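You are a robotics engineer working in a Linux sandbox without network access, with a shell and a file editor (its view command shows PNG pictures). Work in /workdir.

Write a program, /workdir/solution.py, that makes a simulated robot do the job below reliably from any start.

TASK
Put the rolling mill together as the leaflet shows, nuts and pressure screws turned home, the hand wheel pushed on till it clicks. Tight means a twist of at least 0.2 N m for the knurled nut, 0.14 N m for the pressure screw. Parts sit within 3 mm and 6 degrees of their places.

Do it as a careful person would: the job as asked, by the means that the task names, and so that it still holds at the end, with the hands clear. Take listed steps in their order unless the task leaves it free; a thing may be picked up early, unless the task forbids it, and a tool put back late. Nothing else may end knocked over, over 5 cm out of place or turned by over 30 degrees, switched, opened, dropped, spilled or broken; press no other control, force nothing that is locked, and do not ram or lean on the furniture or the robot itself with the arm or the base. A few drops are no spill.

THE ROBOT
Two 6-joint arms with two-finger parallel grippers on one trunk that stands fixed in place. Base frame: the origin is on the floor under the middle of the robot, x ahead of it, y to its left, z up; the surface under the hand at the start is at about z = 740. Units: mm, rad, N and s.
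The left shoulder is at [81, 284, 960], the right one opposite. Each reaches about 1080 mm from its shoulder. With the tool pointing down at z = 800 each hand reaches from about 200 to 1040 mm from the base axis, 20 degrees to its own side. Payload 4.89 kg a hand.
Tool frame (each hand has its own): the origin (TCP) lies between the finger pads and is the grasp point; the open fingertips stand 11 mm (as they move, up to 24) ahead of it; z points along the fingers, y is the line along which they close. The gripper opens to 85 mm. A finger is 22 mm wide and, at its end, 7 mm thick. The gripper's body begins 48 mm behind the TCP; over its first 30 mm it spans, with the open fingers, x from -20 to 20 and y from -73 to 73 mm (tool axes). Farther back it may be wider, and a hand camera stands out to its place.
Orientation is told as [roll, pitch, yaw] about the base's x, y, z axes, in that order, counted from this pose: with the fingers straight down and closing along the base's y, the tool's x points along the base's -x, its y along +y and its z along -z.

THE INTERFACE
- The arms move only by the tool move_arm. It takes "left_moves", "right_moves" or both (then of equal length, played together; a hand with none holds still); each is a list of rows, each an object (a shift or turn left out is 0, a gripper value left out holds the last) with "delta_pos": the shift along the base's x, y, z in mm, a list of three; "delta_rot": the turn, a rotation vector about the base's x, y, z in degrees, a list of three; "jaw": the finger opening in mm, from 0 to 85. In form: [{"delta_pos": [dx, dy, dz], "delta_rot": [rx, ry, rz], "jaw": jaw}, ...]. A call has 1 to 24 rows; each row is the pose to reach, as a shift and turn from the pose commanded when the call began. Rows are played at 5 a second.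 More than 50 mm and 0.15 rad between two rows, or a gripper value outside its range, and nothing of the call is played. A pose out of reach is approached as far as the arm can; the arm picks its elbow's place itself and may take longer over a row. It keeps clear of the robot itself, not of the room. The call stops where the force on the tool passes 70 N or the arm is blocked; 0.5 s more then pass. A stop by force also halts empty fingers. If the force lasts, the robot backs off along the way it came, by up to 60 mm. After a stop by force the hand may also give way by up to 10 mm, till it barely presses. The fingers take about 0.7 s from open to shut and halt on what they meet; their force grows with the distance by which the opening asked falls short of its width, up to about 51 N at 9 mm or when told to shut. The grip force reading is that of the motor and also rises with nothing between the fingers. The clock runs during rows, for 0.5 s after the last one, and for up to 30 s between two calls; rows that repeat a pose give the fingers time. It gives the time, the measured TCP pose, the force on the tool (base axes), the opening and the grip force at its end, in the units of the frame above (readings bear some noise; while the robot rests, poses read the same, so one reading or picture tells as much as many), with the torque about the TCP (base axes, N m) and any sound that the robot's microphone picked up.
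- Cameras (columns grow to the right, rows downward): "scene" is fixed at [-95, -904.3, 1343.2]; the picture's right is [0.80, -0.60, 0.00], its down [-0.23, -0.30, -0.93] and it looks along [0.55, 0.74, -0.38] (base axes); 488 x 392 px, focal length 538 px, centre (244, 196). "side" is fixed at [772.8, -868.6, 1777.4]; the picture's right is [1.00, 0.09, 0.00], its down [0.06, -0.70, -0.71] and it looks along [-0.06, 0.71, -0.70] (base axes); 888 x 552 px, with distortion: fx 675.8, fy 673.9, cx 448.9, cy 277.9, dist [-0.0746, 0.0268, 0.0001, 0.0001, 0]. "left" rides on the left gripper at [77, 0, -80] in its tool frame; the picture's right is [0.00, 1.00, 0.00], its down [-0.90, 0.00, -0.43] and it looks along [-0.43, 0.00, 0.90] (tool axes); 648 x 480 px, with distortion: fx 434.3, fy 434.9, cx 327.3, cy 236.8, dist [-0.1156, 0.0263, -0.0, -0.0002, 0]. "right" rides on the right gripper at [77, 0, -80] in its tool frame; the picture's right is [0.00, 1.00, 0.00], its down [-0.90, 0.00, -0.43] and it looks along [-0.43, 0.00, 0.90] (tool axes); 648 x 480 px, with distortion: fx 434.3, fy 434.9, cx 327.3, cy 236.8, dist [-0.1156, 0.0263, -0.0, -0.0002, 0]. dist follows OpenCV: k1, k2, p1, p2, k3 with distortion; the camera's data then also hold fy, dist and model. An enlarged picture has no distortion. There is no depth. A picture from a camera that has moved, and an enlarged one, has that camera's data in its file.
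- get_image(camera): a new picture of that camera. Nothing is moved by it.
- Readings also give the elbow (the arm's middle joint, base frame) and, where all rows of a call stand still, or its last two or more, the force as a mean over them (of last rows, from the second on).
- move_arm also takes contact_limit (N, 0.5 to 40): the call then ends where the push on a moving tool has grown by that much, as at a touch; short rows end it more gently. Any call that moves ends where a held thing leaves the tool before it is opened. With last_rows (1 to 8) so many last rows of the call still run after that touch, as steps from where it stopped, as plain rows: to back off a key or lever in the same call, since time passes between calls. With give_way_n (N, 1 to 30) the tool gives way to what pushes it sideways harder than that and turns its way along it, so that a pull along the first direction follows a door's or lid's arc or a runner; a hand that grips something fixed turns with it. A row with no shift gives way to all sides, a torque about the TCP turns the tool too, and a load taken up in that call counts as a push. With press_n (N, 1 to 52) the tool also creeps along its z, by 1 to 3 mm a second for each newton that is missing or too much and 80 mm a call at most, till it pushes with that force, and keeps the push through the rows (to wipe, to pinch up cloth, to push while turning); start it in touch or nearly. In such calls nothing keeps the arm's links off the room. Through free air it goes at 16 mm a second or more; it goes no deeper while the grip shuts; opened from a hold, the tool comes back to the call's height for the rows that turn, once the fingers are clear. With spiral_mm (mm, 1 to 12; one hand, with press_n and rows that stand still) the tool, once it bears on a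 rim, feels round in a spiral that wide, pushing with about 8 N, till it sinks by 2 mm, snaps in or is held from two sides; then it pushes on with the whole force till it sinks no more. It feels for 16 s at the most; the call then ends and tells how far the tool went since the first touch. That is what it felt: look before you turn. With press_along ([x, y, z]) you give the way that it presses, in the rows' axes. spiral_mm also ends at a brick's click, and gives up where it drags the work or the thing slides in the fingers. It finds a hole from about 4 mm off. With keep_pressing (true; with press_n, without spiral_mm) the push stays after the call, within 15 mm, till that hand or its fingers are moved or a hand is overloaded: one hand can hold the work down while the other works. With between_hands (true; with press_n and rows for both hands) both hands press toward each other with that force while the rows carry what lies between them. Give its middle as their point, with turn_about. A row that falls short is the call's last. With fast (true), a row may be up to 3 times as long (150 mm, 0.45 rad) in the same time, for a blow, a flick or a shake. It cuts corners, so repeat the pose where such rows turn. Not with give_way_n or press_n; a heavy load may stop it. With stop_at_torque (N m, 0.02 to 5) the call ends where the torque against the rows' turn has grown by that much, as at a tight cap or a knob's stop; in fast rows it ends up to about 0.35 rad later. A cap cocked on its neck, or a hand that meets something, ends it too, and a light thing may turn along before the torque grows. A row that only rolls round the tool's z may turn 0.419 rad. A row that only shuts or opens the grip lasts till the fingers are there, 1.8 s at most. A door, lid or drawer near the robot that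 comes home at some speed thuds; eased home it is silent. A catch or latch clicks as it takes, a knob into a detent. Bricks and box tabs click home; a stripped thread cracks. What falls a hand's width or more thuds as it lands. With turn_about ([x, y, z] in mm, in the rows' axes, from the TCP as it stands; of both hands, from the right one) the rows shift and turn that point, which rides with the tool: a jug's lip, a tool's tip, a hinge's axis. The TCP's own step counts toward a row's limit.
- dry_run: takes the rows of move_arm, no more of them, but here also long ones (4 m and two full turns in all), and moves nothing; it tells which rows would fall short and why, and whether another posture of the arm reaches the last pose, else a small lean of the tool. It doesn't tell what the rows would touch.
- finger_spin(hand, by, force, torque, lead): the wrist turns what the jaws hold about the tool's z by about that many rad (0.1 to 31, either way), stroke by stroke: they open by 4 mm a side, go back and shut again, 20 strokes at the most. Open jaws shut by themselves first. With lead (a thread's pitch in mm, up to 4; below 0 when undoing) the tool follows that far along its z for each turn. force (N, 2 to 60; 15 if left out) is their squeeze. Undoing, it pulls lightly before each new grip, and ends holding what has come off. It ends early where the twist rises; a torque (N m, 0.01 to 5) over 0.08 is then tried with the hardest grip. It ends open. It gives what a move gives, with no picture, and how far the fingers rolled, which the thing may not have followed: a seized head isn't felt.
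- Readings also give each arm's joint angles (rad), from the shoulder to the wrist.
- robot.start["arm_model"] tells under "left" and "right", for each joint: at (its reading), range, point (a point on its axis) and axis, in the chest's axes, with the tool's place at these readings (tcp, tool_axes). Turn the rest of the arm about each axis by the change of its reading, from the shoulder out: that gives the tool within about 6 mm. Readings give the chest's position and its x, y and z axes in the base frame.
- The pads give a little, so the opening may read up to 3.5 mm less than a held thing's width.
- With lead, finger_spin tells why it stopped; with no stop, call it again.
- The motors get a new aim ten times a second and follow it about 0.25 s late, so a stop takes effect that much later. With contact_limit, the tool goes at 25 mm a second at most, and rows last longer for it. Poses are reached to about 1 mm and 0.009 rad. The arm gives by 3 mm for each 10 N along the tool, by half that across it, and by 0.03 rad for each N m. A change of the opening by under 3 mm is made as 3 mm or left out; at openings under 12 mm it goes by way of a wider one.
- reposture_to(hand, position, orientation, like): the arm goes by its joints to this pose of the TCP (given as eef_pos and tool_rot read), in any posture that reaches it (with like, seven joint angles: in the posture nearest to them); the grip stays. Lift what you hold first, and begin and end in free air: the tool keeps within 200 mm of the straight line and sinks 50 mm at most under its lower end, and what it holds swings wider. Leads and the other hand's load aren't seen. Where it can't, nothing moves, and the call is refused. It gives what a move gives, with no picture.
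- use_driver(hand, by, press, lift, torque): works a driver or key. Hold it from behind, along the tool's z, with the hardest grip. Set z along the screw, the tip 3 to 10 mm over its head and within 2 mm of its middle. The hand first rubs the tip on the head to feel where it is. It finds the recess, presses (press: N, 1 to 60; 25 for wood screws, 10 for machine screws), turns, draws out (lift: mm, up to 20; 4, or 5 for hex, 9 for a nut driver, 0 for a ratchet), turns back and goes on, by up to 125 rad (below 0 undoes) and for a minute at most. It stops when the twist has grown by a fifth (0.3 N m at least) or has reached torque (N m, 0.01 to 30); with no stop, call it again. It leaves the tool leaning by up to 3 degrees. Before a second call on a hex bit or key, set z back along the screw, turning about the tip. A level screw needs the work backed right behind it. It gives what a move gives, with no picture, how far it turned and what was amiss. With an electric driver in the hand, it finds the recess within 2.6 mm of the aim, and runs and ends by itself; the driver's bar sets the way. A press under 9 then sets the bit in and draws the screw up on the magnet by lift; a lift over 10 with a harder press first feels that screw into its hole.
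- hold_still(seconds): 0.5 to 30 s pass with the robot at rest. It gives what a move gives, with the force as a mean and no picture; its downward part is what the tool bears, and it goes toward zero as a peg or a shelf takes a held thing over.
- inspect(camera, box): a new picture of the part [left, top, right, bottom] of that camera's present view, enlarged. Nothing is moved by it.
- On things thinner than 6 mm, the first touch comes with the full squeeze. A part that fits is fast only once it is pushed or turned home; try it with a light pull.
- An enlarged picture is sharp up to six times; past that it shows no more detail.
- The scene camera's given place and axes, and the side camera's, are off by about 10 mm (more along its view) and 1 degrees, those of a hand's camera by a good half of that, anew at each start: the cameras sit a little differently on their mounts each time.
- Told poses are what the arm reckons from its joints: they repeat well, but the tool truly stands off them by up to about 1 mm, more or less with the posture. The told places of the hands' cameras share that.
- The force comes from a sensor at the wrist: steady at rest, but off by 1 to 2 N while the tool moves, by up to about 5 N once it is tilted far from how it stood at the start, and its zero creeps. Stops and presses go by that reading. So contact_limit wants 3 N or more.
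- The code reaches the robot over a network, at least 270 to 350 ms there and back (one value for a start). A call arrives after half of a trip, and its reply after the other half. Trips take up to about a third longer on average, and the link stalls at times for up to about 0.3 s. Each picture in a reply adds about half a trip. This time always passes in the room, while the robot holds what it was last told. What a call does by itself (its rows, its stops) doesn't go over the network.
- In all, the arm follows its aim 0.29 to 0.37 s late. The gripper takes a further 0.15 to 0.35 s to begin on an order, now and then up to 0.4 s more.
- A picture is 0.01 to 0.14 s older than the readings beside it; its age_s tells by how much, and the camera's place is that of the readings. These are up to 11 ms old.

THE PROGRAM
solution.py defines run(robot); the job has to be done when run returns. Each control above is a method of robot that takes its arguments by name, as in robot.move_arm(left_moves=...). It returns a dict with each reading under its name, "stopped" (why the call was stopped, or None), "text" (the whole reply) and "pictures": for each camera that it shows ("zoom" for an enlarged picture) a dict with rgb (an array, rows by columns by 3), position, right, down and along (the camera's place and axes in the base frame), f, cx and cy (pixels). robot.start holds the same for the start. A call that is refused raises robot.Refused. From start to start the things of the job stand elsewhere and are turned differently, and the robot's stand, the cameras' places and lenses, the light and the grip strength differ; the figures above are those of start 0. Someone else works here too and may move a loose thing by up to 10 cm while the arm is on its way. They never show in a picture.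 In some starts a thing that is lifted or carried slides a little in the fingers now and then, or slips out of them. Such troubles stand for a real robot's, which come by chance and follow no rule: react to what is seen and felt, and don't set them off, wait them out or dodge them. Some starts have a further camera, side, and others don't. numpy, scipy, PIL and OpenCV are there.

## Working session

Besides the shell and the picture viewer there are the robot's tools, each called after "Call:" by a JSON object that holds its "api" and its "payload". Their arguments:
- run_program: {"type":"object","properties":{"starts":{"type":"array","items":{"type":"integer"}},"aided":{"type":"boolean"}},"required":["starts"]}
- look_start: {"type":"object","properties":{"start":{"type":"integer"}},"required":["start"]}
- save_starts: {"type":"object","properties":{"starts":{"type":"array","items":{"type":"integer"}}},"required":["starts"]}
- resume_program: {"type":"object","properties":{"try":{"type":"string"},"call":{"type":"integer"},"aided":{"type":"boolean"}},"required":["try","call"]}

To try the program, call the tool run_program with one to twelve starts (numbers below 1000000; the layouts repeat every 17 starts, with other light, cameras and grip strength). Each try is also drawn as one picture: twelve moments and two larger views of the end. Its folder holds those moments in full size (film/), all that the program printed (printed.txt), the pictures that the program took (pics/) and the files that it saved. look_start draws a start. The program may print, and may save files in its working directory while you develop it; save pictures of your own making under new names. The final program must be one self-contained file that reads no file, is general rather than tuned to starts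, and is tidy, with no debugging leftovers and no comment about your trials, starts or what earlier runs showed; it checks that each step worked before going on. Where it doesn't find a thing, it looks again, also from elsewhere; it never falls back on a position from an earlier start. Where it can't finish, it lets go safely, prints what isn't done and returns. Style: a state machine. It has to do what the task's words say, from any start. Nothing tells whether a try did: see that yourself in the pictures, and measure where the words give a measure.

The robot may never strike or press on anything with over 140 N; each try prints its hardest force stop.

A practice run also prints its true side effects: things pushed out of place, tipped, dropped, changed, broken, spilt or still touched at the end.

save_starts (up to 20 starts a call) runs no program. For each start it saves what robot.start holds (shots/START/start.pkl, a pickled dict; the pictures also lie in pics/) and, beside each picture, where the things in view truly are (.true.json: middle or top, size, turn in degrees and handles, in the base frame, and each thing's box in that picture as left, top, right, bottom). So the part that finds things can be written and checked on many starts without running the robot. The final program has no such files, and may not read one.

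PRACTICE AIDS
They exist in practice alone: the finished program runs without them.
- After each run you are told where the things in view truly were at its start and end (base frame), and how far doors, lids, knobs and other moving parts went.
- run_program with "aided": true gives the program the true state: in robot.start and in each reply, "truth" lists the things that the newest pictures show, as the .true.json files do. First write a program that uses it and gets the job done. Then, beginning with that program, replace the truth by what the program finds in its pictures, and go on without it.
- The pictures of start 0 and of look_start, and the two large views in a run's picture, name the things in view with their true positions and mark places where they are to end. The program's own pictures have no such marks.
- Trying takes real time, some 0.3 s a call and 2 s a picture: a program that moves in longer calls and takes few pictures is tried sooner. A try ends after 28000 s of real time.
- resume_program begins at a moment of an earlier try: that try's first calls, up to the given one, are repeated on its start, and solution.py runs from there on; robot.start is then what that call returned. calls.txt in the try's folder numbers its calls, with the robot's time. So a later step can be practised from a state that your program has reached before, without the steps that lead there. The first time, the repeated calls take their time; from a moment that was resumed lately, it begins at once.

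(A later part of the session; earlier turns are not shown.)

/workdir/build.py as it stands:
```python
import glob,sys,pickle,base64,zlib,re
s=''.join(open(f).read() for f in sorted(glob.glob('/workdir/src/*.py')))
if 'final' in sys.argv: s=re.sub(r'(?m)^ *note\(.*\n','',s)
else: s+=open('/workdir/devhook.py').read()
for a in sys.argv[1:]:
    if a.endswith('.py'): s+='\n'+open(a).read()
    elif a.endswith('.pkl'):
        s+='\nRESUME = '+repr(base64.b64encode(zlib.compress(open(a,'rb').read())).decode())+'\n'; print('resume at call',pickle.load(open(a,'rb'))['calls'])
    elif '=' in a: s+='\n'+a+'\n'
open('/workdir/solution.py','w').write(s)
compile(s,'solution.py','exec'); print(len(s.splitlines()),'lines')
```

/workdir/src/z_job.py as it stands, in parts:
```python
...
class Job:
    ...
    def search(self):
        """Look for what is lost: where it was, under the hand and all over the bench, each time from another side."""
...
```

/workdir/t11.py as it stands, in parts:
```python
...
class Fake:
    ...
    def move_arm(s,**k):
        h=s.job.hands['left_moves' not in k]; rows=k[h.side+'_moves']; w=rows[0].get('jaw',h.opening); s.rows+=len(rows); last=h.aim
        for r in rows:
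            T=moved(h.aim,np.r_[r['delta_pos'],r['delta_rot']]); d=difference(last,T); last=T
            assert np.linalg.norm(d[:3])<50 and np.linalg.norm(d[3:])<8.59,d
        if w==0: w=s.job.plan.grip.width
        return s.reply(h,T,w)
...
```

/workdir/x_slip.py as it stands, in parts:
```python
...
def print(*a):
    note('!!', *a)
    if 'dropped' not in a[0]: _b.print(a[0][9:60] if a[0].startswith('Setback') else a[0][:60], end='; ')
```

```bash
cd /workdir && grep -n '!!' runs/032_start113/log.txt; n=$(grep -n '!! Setback' runs/032_start113/log.txt | head -1 | cut -d: -f1); sed -n "$((n-75)),$((n+12))p" runs/032_start113/log.txt | cut -c1-260
```

```text
724:!! Setback: the pressure screw is not in its seat
1102:!! Not done: pressure screw, feed table, feed table, gear guard, hand wheel
  #336 t=1421 move l8 [85] -> [ 757.   151.7 1012.4] F[ 0.  -0.9 -0.9] w85.3 g0.0 
  [p110 left]
seat 0.69 7.19
  #338 t=1427 move l16 [85] -> [ 768.4   64.  1020.5] F[-0.5  0.6  1.3] w85.3 g0.0 
  [p111 left]
seat 0.69 7.19
== regrip step 14 pressure screw cpu 57
  #340 t=1430 move l8 [42] -> [799.7 102.1 978.1] F[-0.7 -0.4  1.2] w42.4 g0.1 
  [p112 left]
  #342 t=1433 move l4 contact=5.0 -> [799.9 102.2 944.6] F[-0.6  0.3  1.3] w42.4 g0.0 
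== screw_home step 14 pressure screw cpu 57
  #343 t=1504 fing l0 by=31 force=20 torque=0.21 lead=1.25 -> [799.5 102.  941.9] F[-0.3  0.1  1.2] w51.7 g0.1 
     TEXT fingers rolled: 18.5 | strokes: 7 torque [-0.01, -0.04, 0.03]
  #344 t=1575 fing l0 by=31 force=20 torque=0.21 lead=1.25 -> [800.2 102.  938.9] F[-1.   0.   1.1] w51.7 g0.0 
     TEXT fingers rolled: 15.882 | strokes: 6 torque [0.02, -0.15, 0.01]
  #345 t=1612 fing l0 by=31 force=20 torque=0.21 lead=1.25 -> [800.1 102.3 939.2] F[-0.5  0.   1. ] w52.4 g0.1 STOP the twist at the wrist rose to the torque asked for
     TEXT fingers rolled: 3.159 | strokes: 4 | stopped: the twist at the wrist rose to the torque asked for torque [0.02, -0.08, 0.02]
short 1.61
== release step 14 pressure screw cpu 57
  #346 t=1614 move l1 [42] -> [800.  102.3 939.2] F[-0.8 -0.2  1.1] w42.4 g0.0 
  #347 t=1616 move l2  -> [799.6 102.3 978.8] F[-0.6  0.4 -0.1] w42.4 g0.1 
== verify step 14 pressure screw cpu 57
  #348 t=1618 move l4 [85] -> [ 733.8  102.  1012. ] F[ 0.6  0.9 -0.1] w85.3 g0.0 
  [p113 left]
seat 0.74 -0.74
== choose step 15 pressure screw cpu 58
plan left pressure screw [905.34 253.43 765.73] tilt 0.01 skew 0 w 34 goal None
== approach step 15 pressure screw cpu 58
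  #350 t=1622 move l9 [48] -> [905.4 254.3 863.4] F[-0.8  0.5  1.2] w48.4 g0.1 
  [p114 left]
seen 0.7 [-0.61 -0.24  0.08 -0.   -0.01  0.25]
== grasp step 15 pressure screw cpu 58
  #352 t=1626 move l6 contact=5.0 -> [904.8 253.6 803.6] F[-0.4  0.5  1. ] w48.4 g0.1 
  #353 t=1628 move l1 [0] -> [904.9 253.9 803.7] F[-0.2  0.3  1.1] w34.9 g47.7 
  [p115 left]
held 0.65 [-0.46 -0.21  0.3   0.   -0.03 -0.36] [ 0.05  0.03 -0.37 -0.04 -0.24  0.22]
  #355 t=1630 move l3  -> [904.7 253.8 843.6] F[-0.4  0.4 -0.5] w34.9 g47.3 
== carry step 15 pressure screw cpu 58
  #356 t=1635 move l15  -> [799.7  -2.1 978.3] F[-0.4  0.5  0.2] w34.9 g47.8 
== align step 15 pressure screw cpu 58
  [p116 left]
hold 0.68 [-2.27  0.11  0.63 -0.14 -2.33 -0.38]
error [-1.54  1.    0.21  1.26  1.77 -0.57]
  #358 t=1637 move l1 contact=5.0 -> [800.6  -1.9 978.7] F[-0.7  0.   0.3] w34.9 g47.7 
  [p117 left]
hold 0.68 [ 1.21  0.1  -0.25 -0.12  1.35 -0.  ]
error [ 0.46 -0.82 -0.65 -0.65 -1.07 -0.07]
  #360 t=1639 move l1 contact=5.0 -> [800.6  -1.6 978.6] F[-0.4 -0.1  0.2] w34.9 g48.3 
  [p118 left]
hold 0.72 [-0.48  0.01  0.17 -0.01 -0.47 -0.15]
error [-0.22 -0.13 -0.39  0.06 -0.31 -0.09]
  #362 t=1641 move l3 contact=5.0 -> [800.2  -2.  958.5] F[-0.5  0.1  0.4] w34.9 g47.9 
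  [p119 left]
hold 0.7 [-1.07  0.02  0.23 -0.02 -1.16 -0.06]
error [-0.68  0.86 -0.18  0.71  0.61 -0.15]
  #364 t=1643 move l1 contact=5.0 -> [800.4  -2.2 958.2] F[-0.5  0.1  0.3] w34.9 g47.6 
  [p120 left]
hold 0.69 [-0.08 -0.02 -0.    0.02 -0.09 -0.05]
error [ 0.01  0.24  0.26  0.01 -0.12 -0.15]
== insert step 15 pressure screw cpu 59
  #366 t=1646 move l5 contact=7.0 -> [800.5  -2.5 949.6] F[0.1 0.3 2.5] w34.9 g47.8 STOP stopped in row 5 (left hand): the force on the tool changed by as much as was asked; the c
short 10.95
== release step 15 pressure screw cpu 59
  #367 t=1648 move l1 [42] -> [800.5  -2.5 949.6] F[-0.4  0.7  2. ] w41.6 g0.0  heard: thud
  #368 t=1649 move l2  -> [800.   -1.7 989.6] F[-0.6  0.4  0.9] w41.6 g0.2  heard: thud, thud
== verify step 15 pressure screw cpu 59
  #369 t=1652 move l7 [85] -> [ 734.    -1.7 1011.9] F[ 0.6  0.4 -0.5] w85.3 g0.0 
  [p121 left]
seat 0.02 12.36
  #371 t=1655 move l8 [85] -> [ 757.8   48.1 1012.3] F[-0.1 -0.4 -0.5] w85.3 g0.0 
  [p122 left]
seat 0.02 12.36
  #373 t=1661 move l16 [85] -> [ 768.   -39.3 1019.9] F[-0.4  1.   0.7] w85.3 g0.0 
  [p123 left]
seat 0.02 12.36
!! Setback: the pressure screw is not in its seat
== recover step 15 pressure screw cpu 60
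== search step 15 pressure screw cpu 61
  #375 t=1667 move l19  -> [ 329.8  400.7 1150.2] F[-0.5  0.   1. ] w85.3 g0.1 
lacking ['pressure screw'] []
  #376 t=1672 move r20 [85] -> [697.5 -39.2 977.7] F[ 0.5 -0.2 -0.1] w85.3 g0.1 
  [p124 right]
lacking ['pressure screw'] [[631.0, -142.0, 750.0]]
  #378 t=1679 move r20  -> [ 291.1 -558.9 1151.5] F[ 0.5  0.  -0.5] w85.3 g0.1 
  #379 t=1682 move l9 [85] -> [590.2 418.9 964.2] F[0.1 0.5 1.3] w85.3 g0.0 
  [p125 left]
lacking ['pressure screw'] [[631.0, -142.0, 750.0]]
  #381 t=1685 move l7 [85] -> [839.7 419.2 964.4] F[-0.3  0.7  0.2] w85.3 g0.1 
```

```bash
cd /workdir && cat show2.py sheet.py; cat stats.py
```

```text
# show2.py RUN:n[o][z] ...   tiles from several runs, at 2/3 size
from dev import *
K={k.name:k for k in [FRAME,LEAFLET,*HOLDERS,*PARTS]}; ims=[]
for arg in sys.argv[1:]:
    if ':' in arg: r,arg=arg.split(':'); run=glob.glob(f'runs/{r}')[0]
    n=int(arg.rstrip('oz')); f=f'{run}/p{n:03d}.pkl'; p=PP(f); st=pickle.load(open(f,'rb'))['state']; items=[]
    if 'o' in arg and st:
        sol=[(K[k].shape,T) for k,T,_,_ in st['things']]
        if st['held']: sol.append((K[st['held'][0]].shape,p.tool@st['held'][1]))
        items=[(s,inverse(p.camera)@T,[x for x in sol if x[1] is not T]) for s,T in sol]
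    im=draw(p,items,1)
    im=im[80:400,108:540] if 'z' in arg else cv2.resize(im,(432,320),interpolation=cv2.INTER_AREA)
    im=np.ascontiguousarray(im); cv2.putText(im,run.split('start')[1]+':'+arg,(5,18),0,.6,(0,255,255),2); ims.append(im)
mont(ims,3,'view/a.png',1)
# sheet.py RUN first last : contact sheet
from dev import *
run=glob.glob('runs/'+sys.argv[1])[0]; ims=[]
for n in range(int(sys.argv[2]),int(sys.argv[3])+1):
    im=cv2.resize(PP(f'{run}/p{n:03d}.pkl').rgb[...,::-1],(260,192),interpolation=cv2.INTER_AREA); im=np.ascontiguousarray(im); cv2.putText(im,str(n),(4,16),0,.6,(0,255,255),2); ims.append(im)
mont(ims,5,'view/a.png',1)
import glob,sys,re,collections,numpy as np
S=collections.defaultdict(lambda:collections.defaultdict(list))
for pat in sys.argv[1:]:
  for f in glob.glob(f'runs/{pat}*/log.txt'):
    name=None; L=open(f).read().splitlines()
    for i,l in enumerate(L):
        m=re.match(r'== \w+ step \d+ (.*) cpu',l)
        if m: name=m[1]
        w=l.split()
        if w and w[0] in('seen','held','hold','seat'): S[name][w[0]].append(float(w[1]))
        if w and w[0]=='seat' and w[2]!='None' and abs(float(w[2]))<5: S[name]['short'].append(float(w[2]))
for n,d in S.items():
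    print(f'{n:15}',' '.join(f'{k} {len(v)}:{min(v):.2f}/{np.percentile(v,10):.2f}/{np.median(v):.2f}'+(f'/{max(v):.2f}' if k=='short' else '') for k,v in d.items()))
```

```bash
cd /workdir && export OMP_NUM_THREADS=1 && sed -n 615,650p runs/032_start113/log.txt | cut -c1-230; python3 show2.py 032_start113:115oz 116oz 117oz 119oz 120oz 120z 121z 122z 113z
```

```text
== grasp step 14 pressure screw cpu 55
  #319 t=1394 move l7 contact=5.0 -> [904.8 325.9 803.3] F[-0.3  0.   1. ] w48.0 g0.0 
  #320 t=1397 move l1 [0] -> [904.9 325.9 803.6] F[-0.4 -0.2  1.3] w34.9 g48.0 
  [p104 left]
held 0.68 [-0.13 -0.14  0.26 -0.   -0.04 -0.17] [-0.26 -0.02 -0.17  0.01 -0.45 -0.05]
  #322 t=1399 move l3  -> [904.4 326.  843.6] F[-0.3  0.3 -0.9] w34.9 g47.8 
== carry step 14 pressure screw cpu 55
  #323 t=1403 move l14  -> [799.6 102.3 977.9] F[-0.8  0.3  0.2] w34.9 g47.7 
== align step 14 pressure screw cpu 55
  [p105 left]
hold 0.68 [-0.44 -0.01  0.13  0.02 -0.43 -0.05]
error [ 0.36 -0.45 -0.47  0.02 -0.08 -0.06]
  #325 t=1406 move l3 contact=5.0 -> [800.6 101.8 956.9] F[-0.7 -0.1  0.2] w34.9 g47.8 
  [p106 left]
hold 0.67 [-1.99  0.02  0.56 -0.03 -2.06 -0.17]
error [-2.41  0.07  1.05 -0.03  1.98 -0.22]
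  #327 t=1408 move l1 contact=5.0 -> [800.1 102.7 957.6] F[-0.6  0.1  0. ] w34.9 g47.8 
  [p107 left]
hold 0.68 [-0.01 -0.01  0.02  0.02  0.03 -0.01]
error [ 0.19 -0.58  0.21  0.03 -0.14 -0.21]
  #329 t=1410 move l1 contact=5.0 -> [800.2 102.7 957.6] F[-0.6  0.1  0.3] w34.9 g47.8 
  [p108 left]
hold 0.7 [-0.01 -0.    0.09  0.03  0.11  0.17]
error [ 0.14 -0.56  0.2   0.03 -0.13 -0.2 ]
== insert step 14 pressure screw cpu 56
  #331 t=1412 move l5 contact=7.0 -> [800.4 102.  945. ] F[-1.   0.3  2.1] w34.9 g47.8 STOP stopped in row 5 (left hand): the force on the tool changed by as much as was asked; the c
short 7.22
== release step 14 pressure screw cpu 56
  #332 t=1414 move l1 [42] -> [800.4 102.  945. ] F[-1.   0.1  1.8] w41.6 g0.0 
  #333 t=1416 move l2  -> [800.2 101.9 984.9] F[-0.9 -0.1  1. ] w41.6 g0.1 
== verify step 14 pressure screw cpu 56
  #334 t=1418 move l5 [85] -> [ 733.5  102.  1012.4] F[ 0.   0.2 -0.5] w85.3 g0.1 
  [p109 left]
seat 0.68 7.98
  #336 t=1421 move l8 [85] -> [ 757.   151.7 1012.4] F[ 0.  -0.9 -0.9] w85.3 g0.0 
  [p110 left]
```

View /workdir/view/a.png

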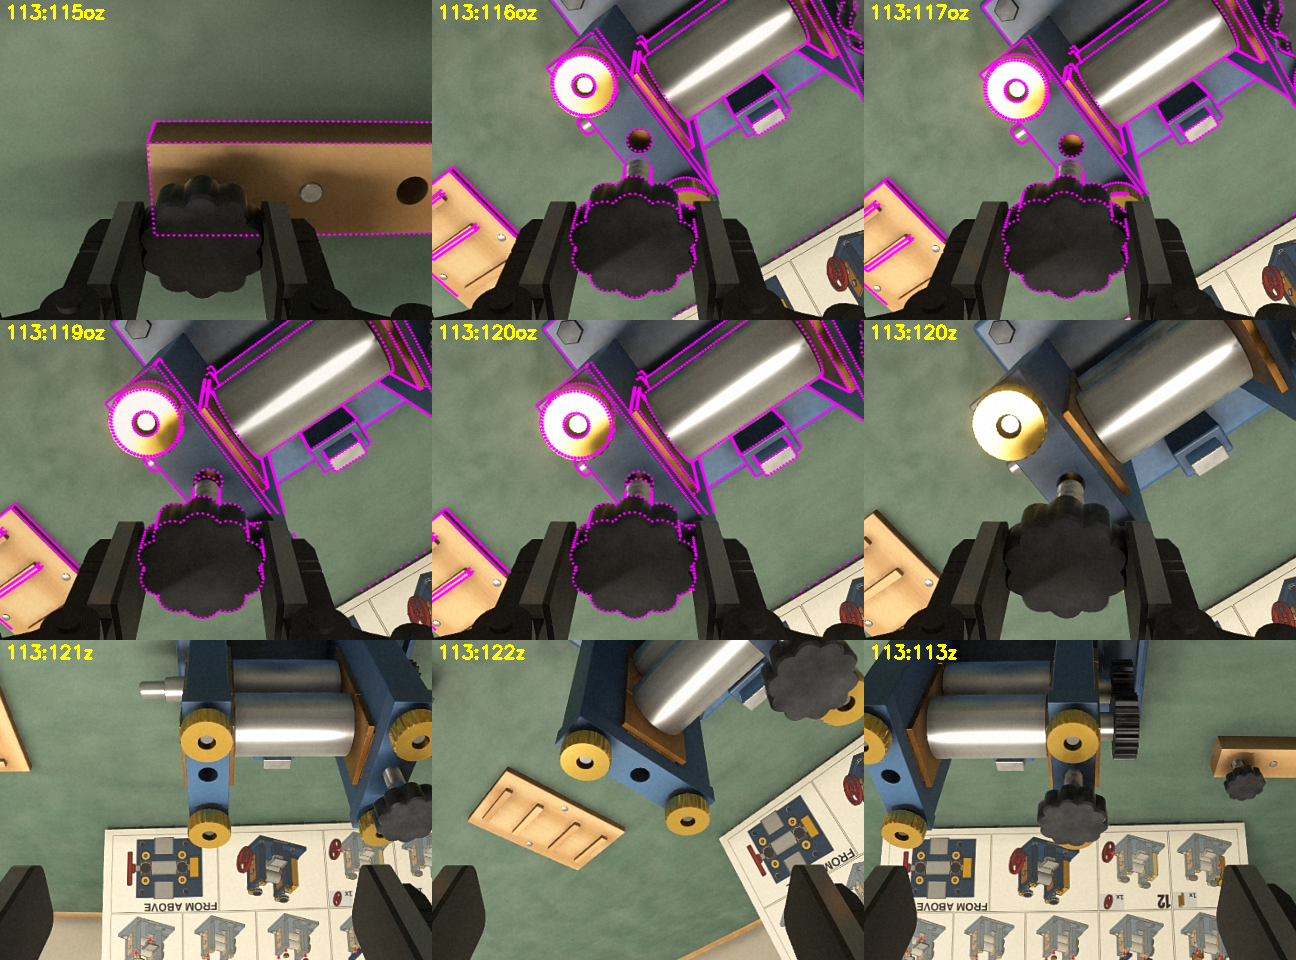

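```bash
cd /workdir && cat > t19.py <<'EOF'
import glob,re,sys,numpy as np
name=sys.argv[1]
for f in sorted(glob.glob('runs/02[0-9]*/log.txt')+glob.glob('runs/03[2-9]*/log.txt')+glob.glob('runs/04*/log.txt')):
    if f[5:8] in('029','030'): continue
    cur=None; out=[]; state=None
    for l in open(f):
        m=re.match(r'== (\w+) step \d+ (.*) cpu',l)
        if m:
            state,cur=m[1],m[2]
            if cur==name and state=='grasp': out.append('|')
        if cur!=name: continue
        if l.startswith('hold ') and len(sys.argv)>2:
            v=list(map(float,re.search(r'\[(.*?)\]',l)[1].split())); out.append(f'({v[0]:.1f},{v[4]:.1f})')
        if l.startswith('short') and state=='insert': out.append('S'+l.split()[1])
        if 'spiral' in l: out.append('spi')
        if l.startswith('!!'): out.append('!!')
    if out: print(f[5:-8],' '.join(out))
EOF
python3 t19.py 'pressure screw' 1 | cut -c1-250; python3 t19.py 'knurled nut'
cat > solution.py <<'EOF'
import cv2, numpy as np
def run(robot):
    for cam, box in (("left", [200, 160, 460, 380]),):
        r = robot.inspect(camera=cam, box=box)
        cv2.imwrite("a_%s.png" % cam, r["pictures"]["zoom"]["rgb"][..., ::-1])
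    r = robot.get_image(camera="left")
    cv2.imwrite("b.png", r["pictures"]["left"]["rgb"][..., ::-1])
    r = robot.move_arm(left_moves=[{}]*8, press_n=12, press_along=[0,0,-1], spiral_mm=4)
    print(r["text"][:300], r["left_eef_pos"], r["left_ft_force"], r["stopped"])
    r = robot.inspect(camera="left", box=[200, 160, 460, 380])
    cv2.imwrite("c.png", r["pictures"]["zoom"]["rgb"][..., ::-1])
EOF
```

```text
020_start17 | (0.2,0.3) (0.3,0.4) S7.47 | (0.2,0.2) (-1.6,-1.4) (-0.4,-0.4) S11.34
021_start17 | (0.4,0.5) (0.4,0.5) S7.73 | (-0.1,-0.0) (-1.5,-1.4) (-0.4,-0.4) (-0.4,-0.3) S6.72
021_start19 | (-0.1,-0.1) (0.0,0.0) S7.82 | !! !! !! !! !! !! !! !! !! !! !!
021_start20 | (0.0,0.2) (-0.0,0.1) S8.01 | (-0.3,-0.3) (-0.6,-0.6) S9.19
026_start12 | (-0.2,-0.1) (-0.2,-0.1) S7.01 | (1.2,2.1) (0.1,0.0) (0.2,0.2) S11.85 spi S8.18
026_start13 | (-0.0,0.1) (0.0,0.1) S8.13 | (0.2,0.1) (0.2,0.2) S7.6
026_start15 | (-0.0,0.0) (0.0,0.1) S7.95 | (-0.1,0.1) (-0.2,-0.1) S7.46
026_start2 | (0.0,-0.1) (0.2,0.1) S7.66 | (-1.6,-1.7) (-0.2,0.1) (0.4,0.3) (0.4,0.4) S11.03
026_start35 | (-0.2,-0.1) (-0.0,-0.0) (-0.2,-0.1) S7.7 | (-0.2,-0.1) (-0.1,-0.0) S7.78
026_start38 | (0.3,0.4) (0.1,0.1) S7.43 | (-0.2,-0.2) (-0.5,-0.5) S7.19
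026_start43 | (0.1,0.1) (0.1,0.1) S7.46 | (-0.2,-0.2) (-0.1,-0.1) S7.55
026_start6 | (-0.1,0.0) (-0.0,0.1) S7.51 | (-0.2,-0.2) (-1.9,-2.0) (-0.3,-0.3) S7.31
026_start7 | (0.2,0.4) (-0.0,0.1) S7.76 | (-0.2,-0.0) (-1.7,-1.6) (0.7,0.8) S11.03
032_start102 | (-0.1,-0.2) (0.1,0.0) S7.83 | (-0.1,-0.3) (-0.1,-0.1) S7.66
032_start105 | (-0.1,0.0) (0.1,0.1) S8.18 | (-0.0,-0.0) (-0.3,-0.2) S7.91
032_start107 | (0.1,0.1) (0.1,0.0) (0.2,0.1) (0.2,0.1) S7.11 | (0.1,0.0) (0.1,0.1) (0.1,-0.0) (0.1,0.1) S7.72
032_start110 | (0.1,0.3) (0.3,0.4) S8.06 | (0.1,0.1) (0.1,0.1) S7.52
032_start112 | (-0.0,-0.1) (-0.1,-0.1) S7.34 | (0.1,-0.1) (-1.8,-1.9) (-0.2,-0.0) S7.05
032_start113 | (-0.4,-0.4) (-2.0,-2.1) (-0.0,0.0) (-0.0,0.1) S7.22 | (-2.3,-2.3) (1.2,1.4) (-0.5,-0.5) (-1.1,-1.2) (-0.1,-0.1) S10.95 !! !!
032_start116 | (-0.2,-0.1) (-0.0,0.1) S7.6 | (-0.8,-0.7) (0.1,0.2) (0.5,0.3) (-1.4,-1.3) (-0.2,-0.2) S6.75
032_start118 | (0.0,0.2) (0.3,0.4) S7.89 | (0.0,0.1) (-1.9,-1.9) (-0.0,0.0) S11.58 spi S7.19
020_start17 | S8.03 | S8.3 | S8.72 | S8.64
021_start17 | S8.41 | S8.46 | S7.93 | S8.63
021_start18 | S8.18 | S7.54 !! !! !! !! !! !! !! !! !! !!
021_start19 | S7.99 | S7.89 | S7.71 !! | S8.41
021_start20 | S7.71 | S8.12 | S8.56 | S8.33
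026_start12 | S7.88 | S8.78 | !! | S8.52 | S8.6
026_start13 | S7.95 | S7.86 | S7.84 | S7.88
026_start15 | S8.62 | S8.59 | S8.61 | S9.72
026_start2 | S7.62 | S8.23 | S7.76 | S8.85
026_start35 | S8.73 | S8.86 | S8.79 | S8.17
026_start38 | S7.83 | S8.4 | S8.57 | S8.12
026_start43 | S8.15 | S7.06 | S8.33 | S8.7
026_start6 | S8.11 | S7.67 | S8.3 | S8.17
026_start7 | S7.35 | S6.69 | S8.56 | S8.71
032_start102 | S7.7 | S7.97 | S8.68 | !! | | S11.62 spi S6.68
032_start105 | S8.48 | S8.38 | S8.65 | S8.11
032_start107 | S7.94 | S7.8 | S11.56 spi S8.42 | S8.31
032_start110 | S8.13 | !! | S8.24 | S8.6 | S7.89
032_start112 | S8.01 | S8.13 | S8.28 | S8.16
032_start113 | S8.73 | S7.76 | S9.24 | S8.04
032_start116 | S8.13 | !! | S8.42 | S8.87 | S8.99
032_start118 | S7.83 | S7.61 | S8.15 | S8.64
```

Call:
{"api": "resume_program", "payload": {"try": "032_start113", "call": 366}}

```text
start 113: the program ran to its end; ended at 1656 s after 4 calls; force stops 0; side effects: mill screw1 is still touched; picture: runs/033_start113/film.png
truly, at the start (base frame, mm): saddle bearing middle [696.0, 192.0, 750.0], turned -75.0 degrees; saddle bearing middle [592.0, 314.0, 750.0], turned -86.0 degrees; double bearing middle [611.0, 48.0, 760.0], turned -148.0 degrees; double bearing middle [730.0, -86.0, 760.0], turned 161.0 degrees; arch bearing middle [816.0, 222.0, 756.0], turned -95.0 degrees; arch bearing middle [837.0, 335.0, 756.0], turned -63.0 degrees; long roller middle [807.0, -240.0, 768.0], turned 0.0 degrees; short roller middle [893.0, -224.0, 768.0], turned -180.0 degrees; bridge plate middle [686.0, 419.0, 746.0], turned -23.0 degrees; bridge plate middle [799.0, 437.0, 746.0], turned 141.0 degrees; feed table middle [722.0, -469.0, 756.0], turned 148.0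 degrees; feed table middle [655.0, -154.0, 756.0], turned 72.0 degrees; gear guard middle [729.0, 286.0, 799.0], turned -60.0 degrees; knurled nut middle [607.0, 392.0, 747.0], turned -44.0 degrees; knurled nut middle [644.0, -250.0, 747.0], turned 97.0 degrees; knurled nut middle [926.0, 75.0, 747.0], turned -33.0 degrees
truly, at the end (base frame, mm): saddle bearing middle [800.0, -2.0, 792.0], turned -90.0 degrees; saddle bearing middle [800.0, 102.0, 792.0], turned -90.0 degrees; double bearing middle [800.0, 102.0, 822.0], turned -90.0 degrees; double bearing middle [800.0, -3.0, 822.0], turned 90.0 degrees; arch bearing middle [800.0, 102.0, 859.0], turned -90.0 degrees; arch bearing middle [800.0, -2.0, 859.0], turned -90.0 degrees; long roller middle [800.0, 45.0, 802.0], turned 0.0 degrees; short roller middle [800.0, 60.0, 843.0], turned -180.0 degrees; bridge plate middle [800.0, 102.0, 883.0], turned -90.0 degrees; bridge plate middle [800.0, -2.0, 883.0], turned 90.0 degrees; feed table middle [722.0, -469.0, 756.0], turned 148.0 degrees; feed table middle [655.0, -154.0, 756.0], turned 72.0 degrees; gear guard middle [729.0, 286.0, 799.0], turned -60.0 degrees; knurled nut middle [765.0, 102.0, 896.0], turned -65.0 degrees; knurled nut middle [835.0, -2.0, 896.0], turned 135.0 degrees; knurled nut middle [765.0, -2.0, 896.0], turned 114.0 degrees
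clock: 1655.3
left_eef_pos: [800.9, -2.3, 945.1]
left_tool_rot: [-0.012, 0.044, -0.626]
left_ft_force: [0.5, -0.7, 2.6]
left_mean force: [-1.11, 0.19, 8.47]
left_wrist_torque: [0.0, -0.04, 0.01]
left_grip_width: 34.9
left_gripper_force: 47.6
left_joint angles: [0.361, 1.018, 0.0, 0.534, 1.504, 1.571 [800.9, -2.3, 945.1] [0.5, -0.7, 2.6] stopped in row 8 (left hand): it sank and bears again, or is held from two sides; the commanded pose is now the measured one
```

```bash
cd /workdir && python3 build.py >/dev/null; python3 -c "
import cv2,numpy as np
a=[cv2.resize(cv2.imread('runs/033_start113/'+f),(640,540)) for f in ('a_left.png','c.png')]
cv2.imwrite('view/a.png',np.hstack(a))"
```

```text
(no output)
```

View /workdir/view/a.png

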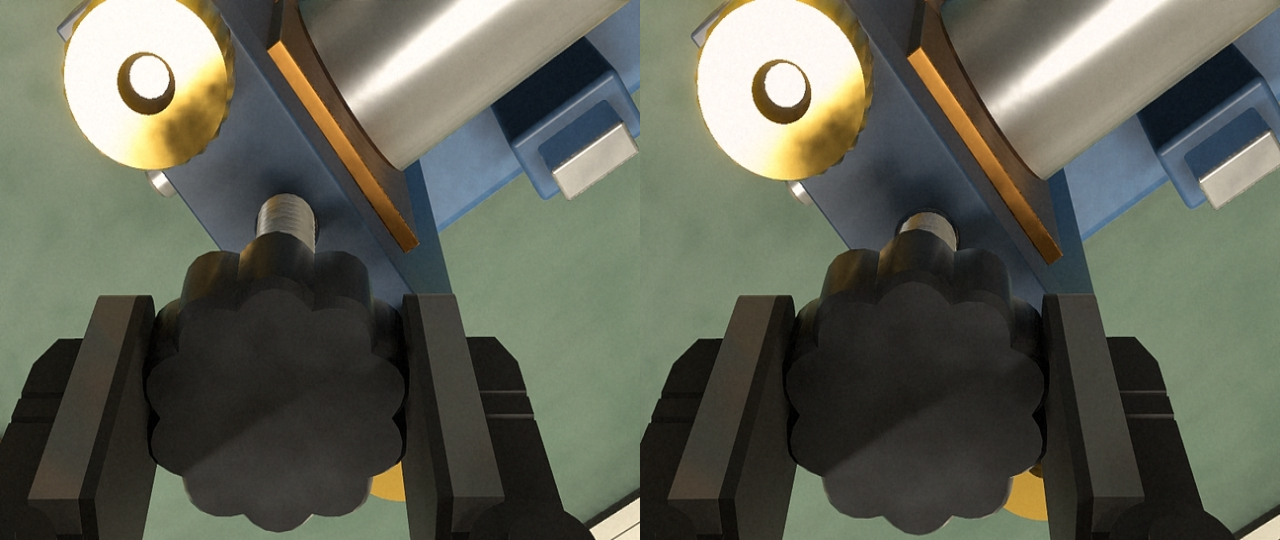

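```bash
cd /workdir && grep -n 'thread.length\|\.rim\b' src/*.py | cut -c1-150; grep -h -A3 'plan .* pressure screw' runs/030_*/log.txt runs/029_*/log.txt | grep -B2 -A1 '\[p' | grep -v '^--' | head -0; for r in runs/030_* runs/029_*; do grep -A4 'plan .* pressure screw' $r/log.txt | grep -v '#' | tr '\n' ' ' | sed 's/plan/\n/g' | grep -v 'tilt 0\.[0-9]* skew 0 w 34 goal None' | cut -c1-200 | sed "s|^|$r|"; done
```

```text
src/b_parts.py:314:            return (self.thread.length + self.rim) / 2
src/b_parts.py:315:        return self.rim / 2 if self.clicks else self.slack + 3
src/g_plan.py:155:            tipped = pose(z=step.rim) @ twist(np.r_[0, 0, 0, lean * side]) @ pose(z=-step.rim)
src/h_crew.py:151:            for back in np.arange(0, step.rim + 1, 4):
src/z_job.py:257:        self.draw_near(self.step.rim + 5)
src/z_job.py:258:        return self.insert if self.line_up(self.step.rim + 5, 0.6) else self.withdraw
runs/030_start14
runs/030_start14 left pressure screw [589.56 350.07 752.03] tilt 2.21 skew 15 w 34 goal [428.7  280.63 744.45] == approach step 14 pressure screw cpu 164   [p191 left] seen 0.34 [ 1.75 -1.01 -2.89  0.    0.   -1.61] 
runs/030_start14 left pressure screw [590.76 349.61 752.04] tilt 2.22 skew 15 w 34 goal [428.7  280.63 744.45] == approach step 14 pressure screw cpu 166   [p193 left] seen 0.34 [-0.58  0.41 -0.02 -0.01  0.   -0.49] 
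runs/030_start14 left pressure screw [590.41 349.63 752.04] tilt 2.22 skew 15 w 34 goal [429.53 274.31 744.45] == approach step 14 pressure screw cpu 168   [p195 left] seen 0.33 [-0.06  0.38  0.01 -0.01 -0.   -0.67] 
runs/030_start14 left pressure screw [589.72 350.7  752.03] tilt 2.22 skew 15 w 34 goal [428.7  280.63 744.45] == approach step 15 pressure screw cpu 174   [p200 left] seen 0.37 [-1.05  0.24  2.85 -0.01  0.01  2.61] 
runs/030_start14 left pressure screw [453.15 280.63 752.03] tilt 42.78 skew 0 w 34 goal None == approach step 15 pressure screw cpu 175   [p203 left] seen 0.31 [ 0.94 -0.79  0.02 -0.   -0.02 -6.23] -- 
runs/030_start14 left pressure screw [452.78 285.69 752.05] tilt 42.78 skew 0 w 34 goal None == approach step 15 pressure screw cpu 176   [p205 left] seen 0.58 [ 2.17  0.1   2.8  -0.02 -0.01  1.44] 
runs/030_start3
runs/030_start3 left pressure screw [726.6  152.68 765.08] tilt 59.99 skew 0 w 10 goal [459.16 302.99 744.23] == approach step 15 pressure screw cpu 145   [p159 left] seen 0.62 [-1.34  0.31  0.03  0.   -0.03  0.93] 
runs/030_start3 right pressure screw [452.83 279.37 751.81] tilt 42.78 skew 0 w 34 goal None == approach step 15 pressure screw cpu 146 
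runs/030_start9
runs/030_start9 left pressure screw [976.14 230.68 758.47] tilt 18.83 skew 28 w 34 goal [645.51 219.72 745.08] == approach step 14 pressure screw cpu 336   [p259 left] seen 0.41 [ -3.64   0.75  -3.07  -3.14 -11.55  
runs/030_start9 left pressure screw [976.26 230.86 758.41] tilt 12.85 skew 0 w 34 goal [645.51 219.72 745.08] == approach step 14 pressure screw cpu 337   [p260 left] seen 0.43 [ 3.48 -1.26  0.37  3.08 11.57 -1.04] 
runs/030_start9 left pressure screw [975.93 230.58 758.36] tilt 18.82 skew 28 w 34 goal [645.51 219.72 745.08] == approach step 14 pressure screw cpu 338   [p261 left] seen 0.38 [ 0.12  0.18  0.04 -0.01  0.    0.26]
runs/030_start9 left pressure screw [669.96 219.72 752.66] tilt 27.78 skew 0 w 34 goal None == approach step 14 pressure screw cpu 339   [p264 left] seen 0.1 [-4.82  2.08  0.02  0.   -0.01 -3.05] -- 
runs/030_start9 left pressure screw [671.2  230.43 752.67] tilt 12.78 skew 0 w 34 goal None == approach step 14 pressure screw cpu 343   [p266 left] seen 0.3 [ 1.48 -0.72 -2.84 -0.01  0.    2.6 ] -- 
runs/030_start9 left pressure screw [671.3  230.74 752.67] tilt 12.78 skew 0 w 34 goal None == approach step 14 pressure screw cpu 347   [p268 left] seen 0.3 [-1.43  0.14 -0.04 -0.   -0.   -0.3 ] -- 
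runs/029_start14
runs/029_start3
runs/029_start5
runs/029_start5 right pressure screw [474.98 219.92 751.83] tilt 12.78 skew 0 w 34 goal None == approach step 14 pressure screw cpu 183 -- 
```

```bash
cd /workdir && for s in 102 105 110 112 116; do echo "#### $s"; grep -B7 '!! Setback' runs/032_start$s/log.txt | cut -c1-200; done | head -230
```

```text
#### 102
  #268 t=1105 move r6 contact=5.0 -> [871.9 -28.  768.5] F[ 1.1 -1.   1.4] w38.9 g0.0 
  #269 t=1107 move r1 [0] -> [871.9 -28.  768.6] F[ 0.9 -0.8  1.6] w24.9 g49.5 
  [p089 right]
held 0.84 [-0.63  0.15  0.47  0.02 -0.04  0.35] [-0.02 -0.01 -0.29  0.24 -2.5   0.02]
  #271 t=1109 move r3  -> [871.9 -28.1 808.5] F[ 0.7 -0.7 -0.1] w24.9 g49.8 
== carry step 13 knurled nut cpu 46
  #272 t=1111 move r12  -> [856.9 -35.2 943.6] F[ 0.9 -0.3  0.3] w0.0 g40.8 STOP stopped in row 5 (right hand): the held thing left the tool; the commanded pose is now the heard: thud
!! Setback: the right arm was stopped on its way: stopped in row 5 (right hand): the held thing left the tool; the commanded pose is now the measured one
#### 105
  #42 t=96 move r11  -> [ 289.9 -560.2 1151.6] F[-0.1  0.2 -0.8] w85.3 g0.0 
  #43 t=100 move l11 [44] -> [374.7 212.6 829.2] F[-0.1  0.1  0.2] w44.5 g0.1 
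  [p020 left]
seen 0.82 [ 0.2   0.21 -0.38 -0.01 -0.04  0.03]
== grasp step 0 saddle bearing cpu 20
  #45 t=104 move l7 contact=5.0 -> [374.1 213.1 769.4] F[-0.2 -0.2  0.3] w44.5 g0.1 
  #46 t=106 move l1 [0] -> [374.1 213.1 769.4] F[-0.3 -0.1  0.3] w0.0 g29.4 
!! Setback: the fingers missed the saddle bearing
--
seen 0.88 [ 0.89  0.45 -0.55  0.05 -0.17 -0.15]
== grasp step 9 bridge plate cpu 42
  #210 t=443 move l7 contact=5.0 -> [611.5 566.1 769. ] F[-1.7 -0.8  0.7] w48.4 g0.1 
  #211 t=446 move l1 [0] -> [611.3 566.2 769.5] F[-1.7 -0.5  3.6] w23.9 g52.4 
  [p075 left]
held 0.87 [ 0.01 -0.14  0.19  0.01 -0.07  0.41] [-0.02 -0.01  0.01  0.07 -0.   -0.06]
  #213 t=448 move l3  -> [611.2 566.5 809.1] F[-1.5 -0.8  0.3] w0.0 g40.0 STOP stopped in row 3 (left hand): the held thing left the tool; the commanded pose is now the 
!! Setback: the bridge plate did not come up
--
seen 0.9 [-0.16  0.01 -0.33  0.04 -0.07 -0.1 ]
== grasp step 9 bridge plate cpu 45
  #218 t=460 move l7 contact=5.0 -> [609.6 562.9 767.7] F[-1.5 -1.   0.9] w37.7 g0.0 
  #219 t=462 move l1 [0] -> [609.4 562.9 767.8] F[-1.3 -0.3  1.4] w23.9 g52.5 
  [p078 left]
held 0.88 [ 0.83  0.61  0.04  0.04 -0.11  0.02] [-0.08  0.01  0.06 -0.01 -0.04 -0.02]
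  #221 t=464 move l3  -> [609.3 562.9 807.3] F[-1.3 -0.7 -0.1] w0.0 g42.0 STOP stopped in row 3 (left hand): the held thing left the tool; the commanded pose is now the 
!! Setback: the bridge plate did not come up
--
seen 0.76 [-0.35 -0.83 -0.05 -0.15  0.02  0.34]
== grasp step 17 feed table cpu 68
  #391 t=1851 move l6 contact=5.0 -> [ 492.6 -361.   778.1] F[-0.1  0.   0.1] w70.5 g0.1 
  #392 t=1853 move l1 [0] -> [ 492.8 -361.   778.4] F[-0.1  0.2  0.2] w55.9 g51.3 
  [p127 left]
held 0.89 [-0.28  0.44  0.39 -0.05 -0.07  0.31] [ 0.13  0.   -0.13 -0.12  0.01 -0.02]
  #394 t=1856 move l3  -> [ 492.6 -361.4  818. ] F[-0.6 -0.2 -0.3] w45.5 g0.0 STOP stopped in row 3 (left hand): the held thing left the tool; the commanded pose is now the 
!! Setback: the feed table did not come up
--
error [-0.2   0.38 -0.32  0.08  0.12  0.01]
  #426 t=1937 move l18 contact=5.0 -> [550.5 185.1 883.2] F[-0.6 -0.3 -1. ] w55.9 g52.0 
  [p138 left]
hold 0.84 [ 35.6   -0.36 -16.75   0.26  15.7   -0.24]
== withdraw step 18 gear guard cpu 74
  #428 t=1942 move l18  -> [ 549.7  185.2 1052.9] F[-0.2  0.  -1.3] w55.9 g52.2 
== carry step 18 gear guard cpu 74
!! Setback: the gear guard can't be fitted as it is held
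--
== put_down step 18 gear guard cpu 74
  #429 t=1948 move l24  -> [ 456.8  -76.2 1073.7] F[-0.7 -0.1 -1.2] w55.9 g53.2 
  #430 t=1951 move l7  -> [449.  -87.2 883.9] F[-0.6 -0.4 -1. ] w55.9 g52.7 
  [p139 left]
hold 0.49 [-29.47   1.48  14.63  -1.01 -12.3    0.09]
  #432 t=1953 move l3 contact=5.0 -> [442.7 -80.7 877.6] F[-0.5 -0.5 -0.9] w55.9 g52.3 
  #433 t=1955 move l6 contact=5.0 -> [443.3 -81.  860.3] F[-0.7 -0.5  0.9] w55.9 g53.0 STOP stopped in row 6 (left hand): the force on the tool changed by as much as was asked; the c
!! Setback: the gear guard did not reach the table
--
== put_down step 18 gear guard cpu 74
  #434 t=1961 move l24  -> [392.1 339.4 921.8] F[-0.5 -0.5 -0.7] w55.9 g52.8 
  #435 t=1962 move l1  -> [385.2 338.2 891.9] F[ 0.2 -0.5 -0.7] w55.9 g52.7 
  [p140 left]
hold 0.85 [-2.82 -1.24  7.79  0.8  -1.94  0.3 ]
  #437 t=1964 move l1 contact=5.0 -> [385.9 337.6 884.2] F[-0.2  0.1 -0.1] w55.9 g52.7 
  #438 t=1966 move l6 contact=5.0 -> [387.  337.8 875.3] F[-0.1 -0.2  4.5] w59.5 g1.5 STOP stopped in row 5 (left hand): the force on the tool changed by as much as was asked; the c
!! Setback: the gear guard did not reach the table
== recover step 18 gear guard cpu 74
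== put_back step 18 gear guard cpu 74
== put_down step 18 gear guard cpu 74
  #439 t=1968 move l24  -> [398.  338.6 924.3] F[-0.3 -0.4 -0.1] w0.0 g41.4 STOP stopped in row 2 (left hand): the held thing left the tool; the commanded pose is now the 
!! Setback: the left arm was stopped on its way: stopped in row 2 (left hand): the held thing left the tool; the commanded pose is now the measured one
#### 110
  #42 t=102 move r13  -> [ 288.9 -559.5 1150.1] F[0.2 0.4 0.3] w85.2 g0.0 
  #43 t=106 move l15 [44] -> [681.4 258.2 828.7] F[ 0.1  0.5 -0.4] w44.5 g0.1 
  [p019 left]
seen 0.75 [-0.48 -0.73 -0.2  -0.   -0.06  0.57]
== grasp step 0 saddle bearing cpu 21
  #45 t=110 move l7 contact=5.0 -> [681.  257.9 768.6] F[ 0.3  0.1 -1.2] w44.5 g0.1 
  #46 t=112 move l1 [0] -> [681.  258.1 768.5] F[ 0.   0.3 -1. ] w0.0 g40.1 
!! Setback: the fingers missed the saddle bearing
--
seen 0.75 [ 0.5  -0.07 -0.07  0.01 -0.06 -0.1 ]
== grasp step 1 saddle bearing cpu 27
  #71 t=174 move l6 contact=5.0 -> [736.8 211.7 768.6] F[-0.1 -0.6 -0.1] w44.5 g0.0 
  #72 t=176 move l1 [0] -> [736.7 211.8 768.4] F[0.  0.1 0.4] w30.0 g48.9 
  [p028 left]
held 0.75 [ 0.06  0.04 -0.13 -0.02 -0.12  0.09] [-0.25  0.04  0.09 -0.11 -0.63 -0.04]
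  #74 t=178 move l3  -> [736.5 211.7 808.3] F[-0.2  0.6 -0.6] w0.0 g34.9 STOP stopped in row 3 (left hand): the held thing left the tool; the commanded pose is now the 
!! Setback: the saddle bearing did not come up
--
  #185 t=443 move l7 contact=5.0 -> [825.3 241.6 784.1] F[ 0.6 -0.4 -0.8] w43.6 g0.1 
  #186 t=446 move l1 [0] -> [825.1 241.4 784.3] F[ 0.   0.2 -1.2] w30.0 g48.4 
  [p062 left]
held 0.83 [-0.07  0.32 -0.01 -0.03 -0.16 -0.11] [-0.24  0.06 -0.01 -0.15 -0.5  -0.03]
  #188 t=448 move l3  -> [825.2 241.3 824.4] F[ 0.6 -0.1 -3.6] w30.0 g48.0 
== carry step 6 arch bearing cpu 39
  #189 t=450 move l11  -> [824.2 233.2 974. ] F[ 0.   0.3 -1.6] w0.0 g39.5 STOP stopped in row 6 (left hand): the held thing left the tool; the commanded pose is now the  heard: thud
!! Setback: the left arm was stopped on its way: stopped in row 6 (left hand): the held thing left the tool; the commanded pose is now the measured one
--
  #221 t=517 move l7 contact=5.0 -> [618.9  80.1 784.5] F[ 0.3  0.2 -0.4] w44.5 g0.0 
  #222 t=519 move l1 [0] -> [618.8  80.1 784.5] F[-0.6  0.2 -0.2] w30.0 g48.7 
  [p073 left]
held 0.85 [ 0.25 -0.19  0.05 -0.13 -0.13 -0.15] [-0.14 -0.02 -0.06  0.02 -0.42  0.04]
  #224 t=521 move l3  -> [619.3  79.7 824.5] F[-0.4  0.3 -4.6] w30.0 g49.1 
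== carry step 7 arch bearing cpu 45
  #225 t=523 move l14  -> [624.2  78.  915. ] F[-0.5  0.1 -1.1] w0.0 g39.8 STOP stopped in row 4 (left hand): the held thing left the tool; the commanded pose is now the 
!! Setback: the left arm was stopped on its way: stopped in row 4 (left hand): the held thing left the tool; the commanded pose is now the measured one
--
seen 0.73 [-0.88 -0.96  0.18 -0.   -0.02 -0.03]
== grasp step 11 knurled nut cpu 54
  #297 t=817 move l6 contact=5.0 -> [738.5 -69.1 767.8] F[ 0.1  0.4 -0.3] w38.7 g0.0 
  #298 t=819 move l1 [0] -> [738.4 -69.  767.7] F[-0.3  0.2 -0.6] w25.2 g48.8 
  [p098 left]
held 0.77 [ 0.25  0.27  0.35  0.02 -0.05  0.17] [ 1.34 -0.   -1.55  0.17 -0.68  0.05]
  #300 t=821 move l3  -> [738.8 -69.  807.7] F[-0.5 -0.9 -1.5] w0.0 g39.4 STOP stopped in row 3 (left hand): the held thing left the tool; the commanded pose is now the 
!! Setback: the knurled nut did not come up
--
seen 0.74 [ 0.03  1.04 -0.29 -0.02  0.05 -0.06]
== grasp step 16 feed table cpu 85
  #447 t=2052 move l7 contact=5.0 -> [ 656.3 -182.2  777.5] F[-0.1  0.6 -0.1] w70.5 g0.0 
  #448 t=2054 move l1 [0] -> [ 656.2 -182.3  777.6] F[-0.7  0.1 -0.1] w56.0 g48.3 
  [p141 left]
held 0.79 [-0.1  -0.04  0.24  0.07  0.02 -0.04] [ 0.01  0.25  0.03 -0.49  0.02 -0.15]
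  #450 t=2056 move l3  -> [ 656.2 -182.2  817.6] F[ 0.1  0.3 -0.7] w45.2 g0.0 STOP stopped in row 3 (left hand): the held thing left the tool; the commanded pose is now the 
!! Setback: the feed table did not come up
#### 112
  #99 t=226 move r7 contact=5.0 -> [613.1 -37.9 787.1] F[ 0.8 -0.1 -0.2] w44.5 g0.0 
  #100 t=228 move r1 [0] -> [613.  -37.9 787. ] F[ 0.6  0.4 -0.2] w30.0 g51.6 
  [p038 right]
held 0.79 [-0.26 -0.26 -0.15  0.09  0.04  0.02] [-0.12 -0.02 -0.01  0.03 -0.37  0.  ]
  #102 t=231 move r3  -> [613.2 -37.4 827.5] F[ 0.6 -0.1 -3.7] w30.0 g52.3 
== carry step 3 double bearing cpu 26
  #103 t=232 move r24  -> [617.3 -35.6 926.2] F[ 0.5 -0.3 -0.5] w0.0 g41.5 STOP stopped in row 4 (right hand): the held thing left the tool; the commanded pose is now the
!! Setback: the right arm was stopped on its way: stopped in row 4 (right hand): the held thing left the tool; the commanded pose is now the measured one
--
seen 0.79 [-0.22  0.54 -0.12  0.02 -0.07 -1.52]
== grasp step 4 double bearing cpu 33
  #137 t=319 move l7 contact=5.0 -> [708.3 160.1 787.5] F[ 0.  -0.3  0.5] w44.5 g0.1 
  #138 t=322 move l1 [0] -> [708.2 160.1 787.6] F[-1.  -0.2  1.2] w30.0 g51.7 
  [p049 left]
held 0.81 [ 0.14 -0.26 -0.25 -0.02 -0.07 -0.17] [-0.1   0.02  0.05 -0.04 -0.12 -0.02]
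  #140 t=324 move l3  -> [708.8 159.9 827.5] F[ 0.8 -0.2 -0.4] w0.0 g30.1 STOP stopped in row 3 (left hand): the held thing left the tool; the commanded pose is now the 
!! Setback: the double bearing did not come up
--
seen 0.66 [-4.34 -0.62  0.06 -0.02 -0.   -0.14]
== grasp step 19 hand wheel cpu 69
  #442 t=1884 move l7 contact=5.0 -> [ 425.3 -284.9  846.5] F[ 0.6 -0.1  1.5] w28.3 g0.0 
  #443 t=1886 move l1 [0] -> [ 425.3 -284.9  846.6] F[ 0.9 -0.1  1.5] w14.1 g51.3 
  [p144 left]
held 0.78 [ 0.29 -0.09  0.18  0.03 -0.    0.22] [ 0.08 -0.02 -0.89 -0.   -0.24  0.05]
  #445 t=1888 move l3  -> [ 425.1 -285.   886.2] F[ 1.2 -0.1  0.4] w0.0 g38.3 STOP stopped in row 3 (left hand): the held thing left the tool; the commanded pose is now the 
!! Setback: the hand wheel did not come up
#### 116
seat 0.76 0.02
== choose step 1 saddle bearing cpu 24
plan left saddle bearing [366.25 273.12 749.48] tilt 0.01 skew 0 w 30 goal None
== approach step 1 saddle bearing cpu 24
  #58 t=137 move l15 [44] -> [365.3 272.8 828.6] F[0.3 0.5 0.9] w44.5 g0.0 
  [p025 left]
seen 0.0 [-1.27  0.82 -0.01 -0.   -0.   -0.99]
!! Setback: the saddle bearing is not seen where it was
--
seen 0.69 [-0.12  0.76  0.1  -0.02 -0.02  0.11]
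== grasp step 11 knurled nut cpu 45
  #239 t=667 move l6 contact=5.0 -> [336.7  55.4 767.6] F[0.3 0.5 1.1] w38.7 g0.0 
  #240 t=669 move l1 [0] -> [336.8  55.4 767.9] F[-0.1  0.5  1. ] w25.6 g59.6 
  [p084 left]
held 0.77 [-0.72 -0.07  0.46 -0.02 -0.04 -0.13] [ 0.36 -0.01 -0.63 -0.07 -2.61 -0.  ]
  #242 t=671 move l3  -> [336.9  55.2 807.8] F[ 0.5  0.7 -0.1] w0.0 g39.3 STOP stopped in row 3 (left hand): the held thing left the tool; the commanded pose is now the 
!! Setback: the knurled nut did not come up
--
seat 0.09 7.04
  #457 t=2076 move l8 [85] -> [523.  -23.6 924.3] F[ 0.5  1.  -0.2] w85.1 g0.0 
  [p151 left]
seat 0.09 7.04
  #459 t=2079 move l7 [85] -> [556.5 -33.3 924.5] F[0.8 0.8 0.2] w85.1 g0.0 
  [p152 left]
seat 0.09 7.04
!! Setback: the hand wheel is not in its seat
```

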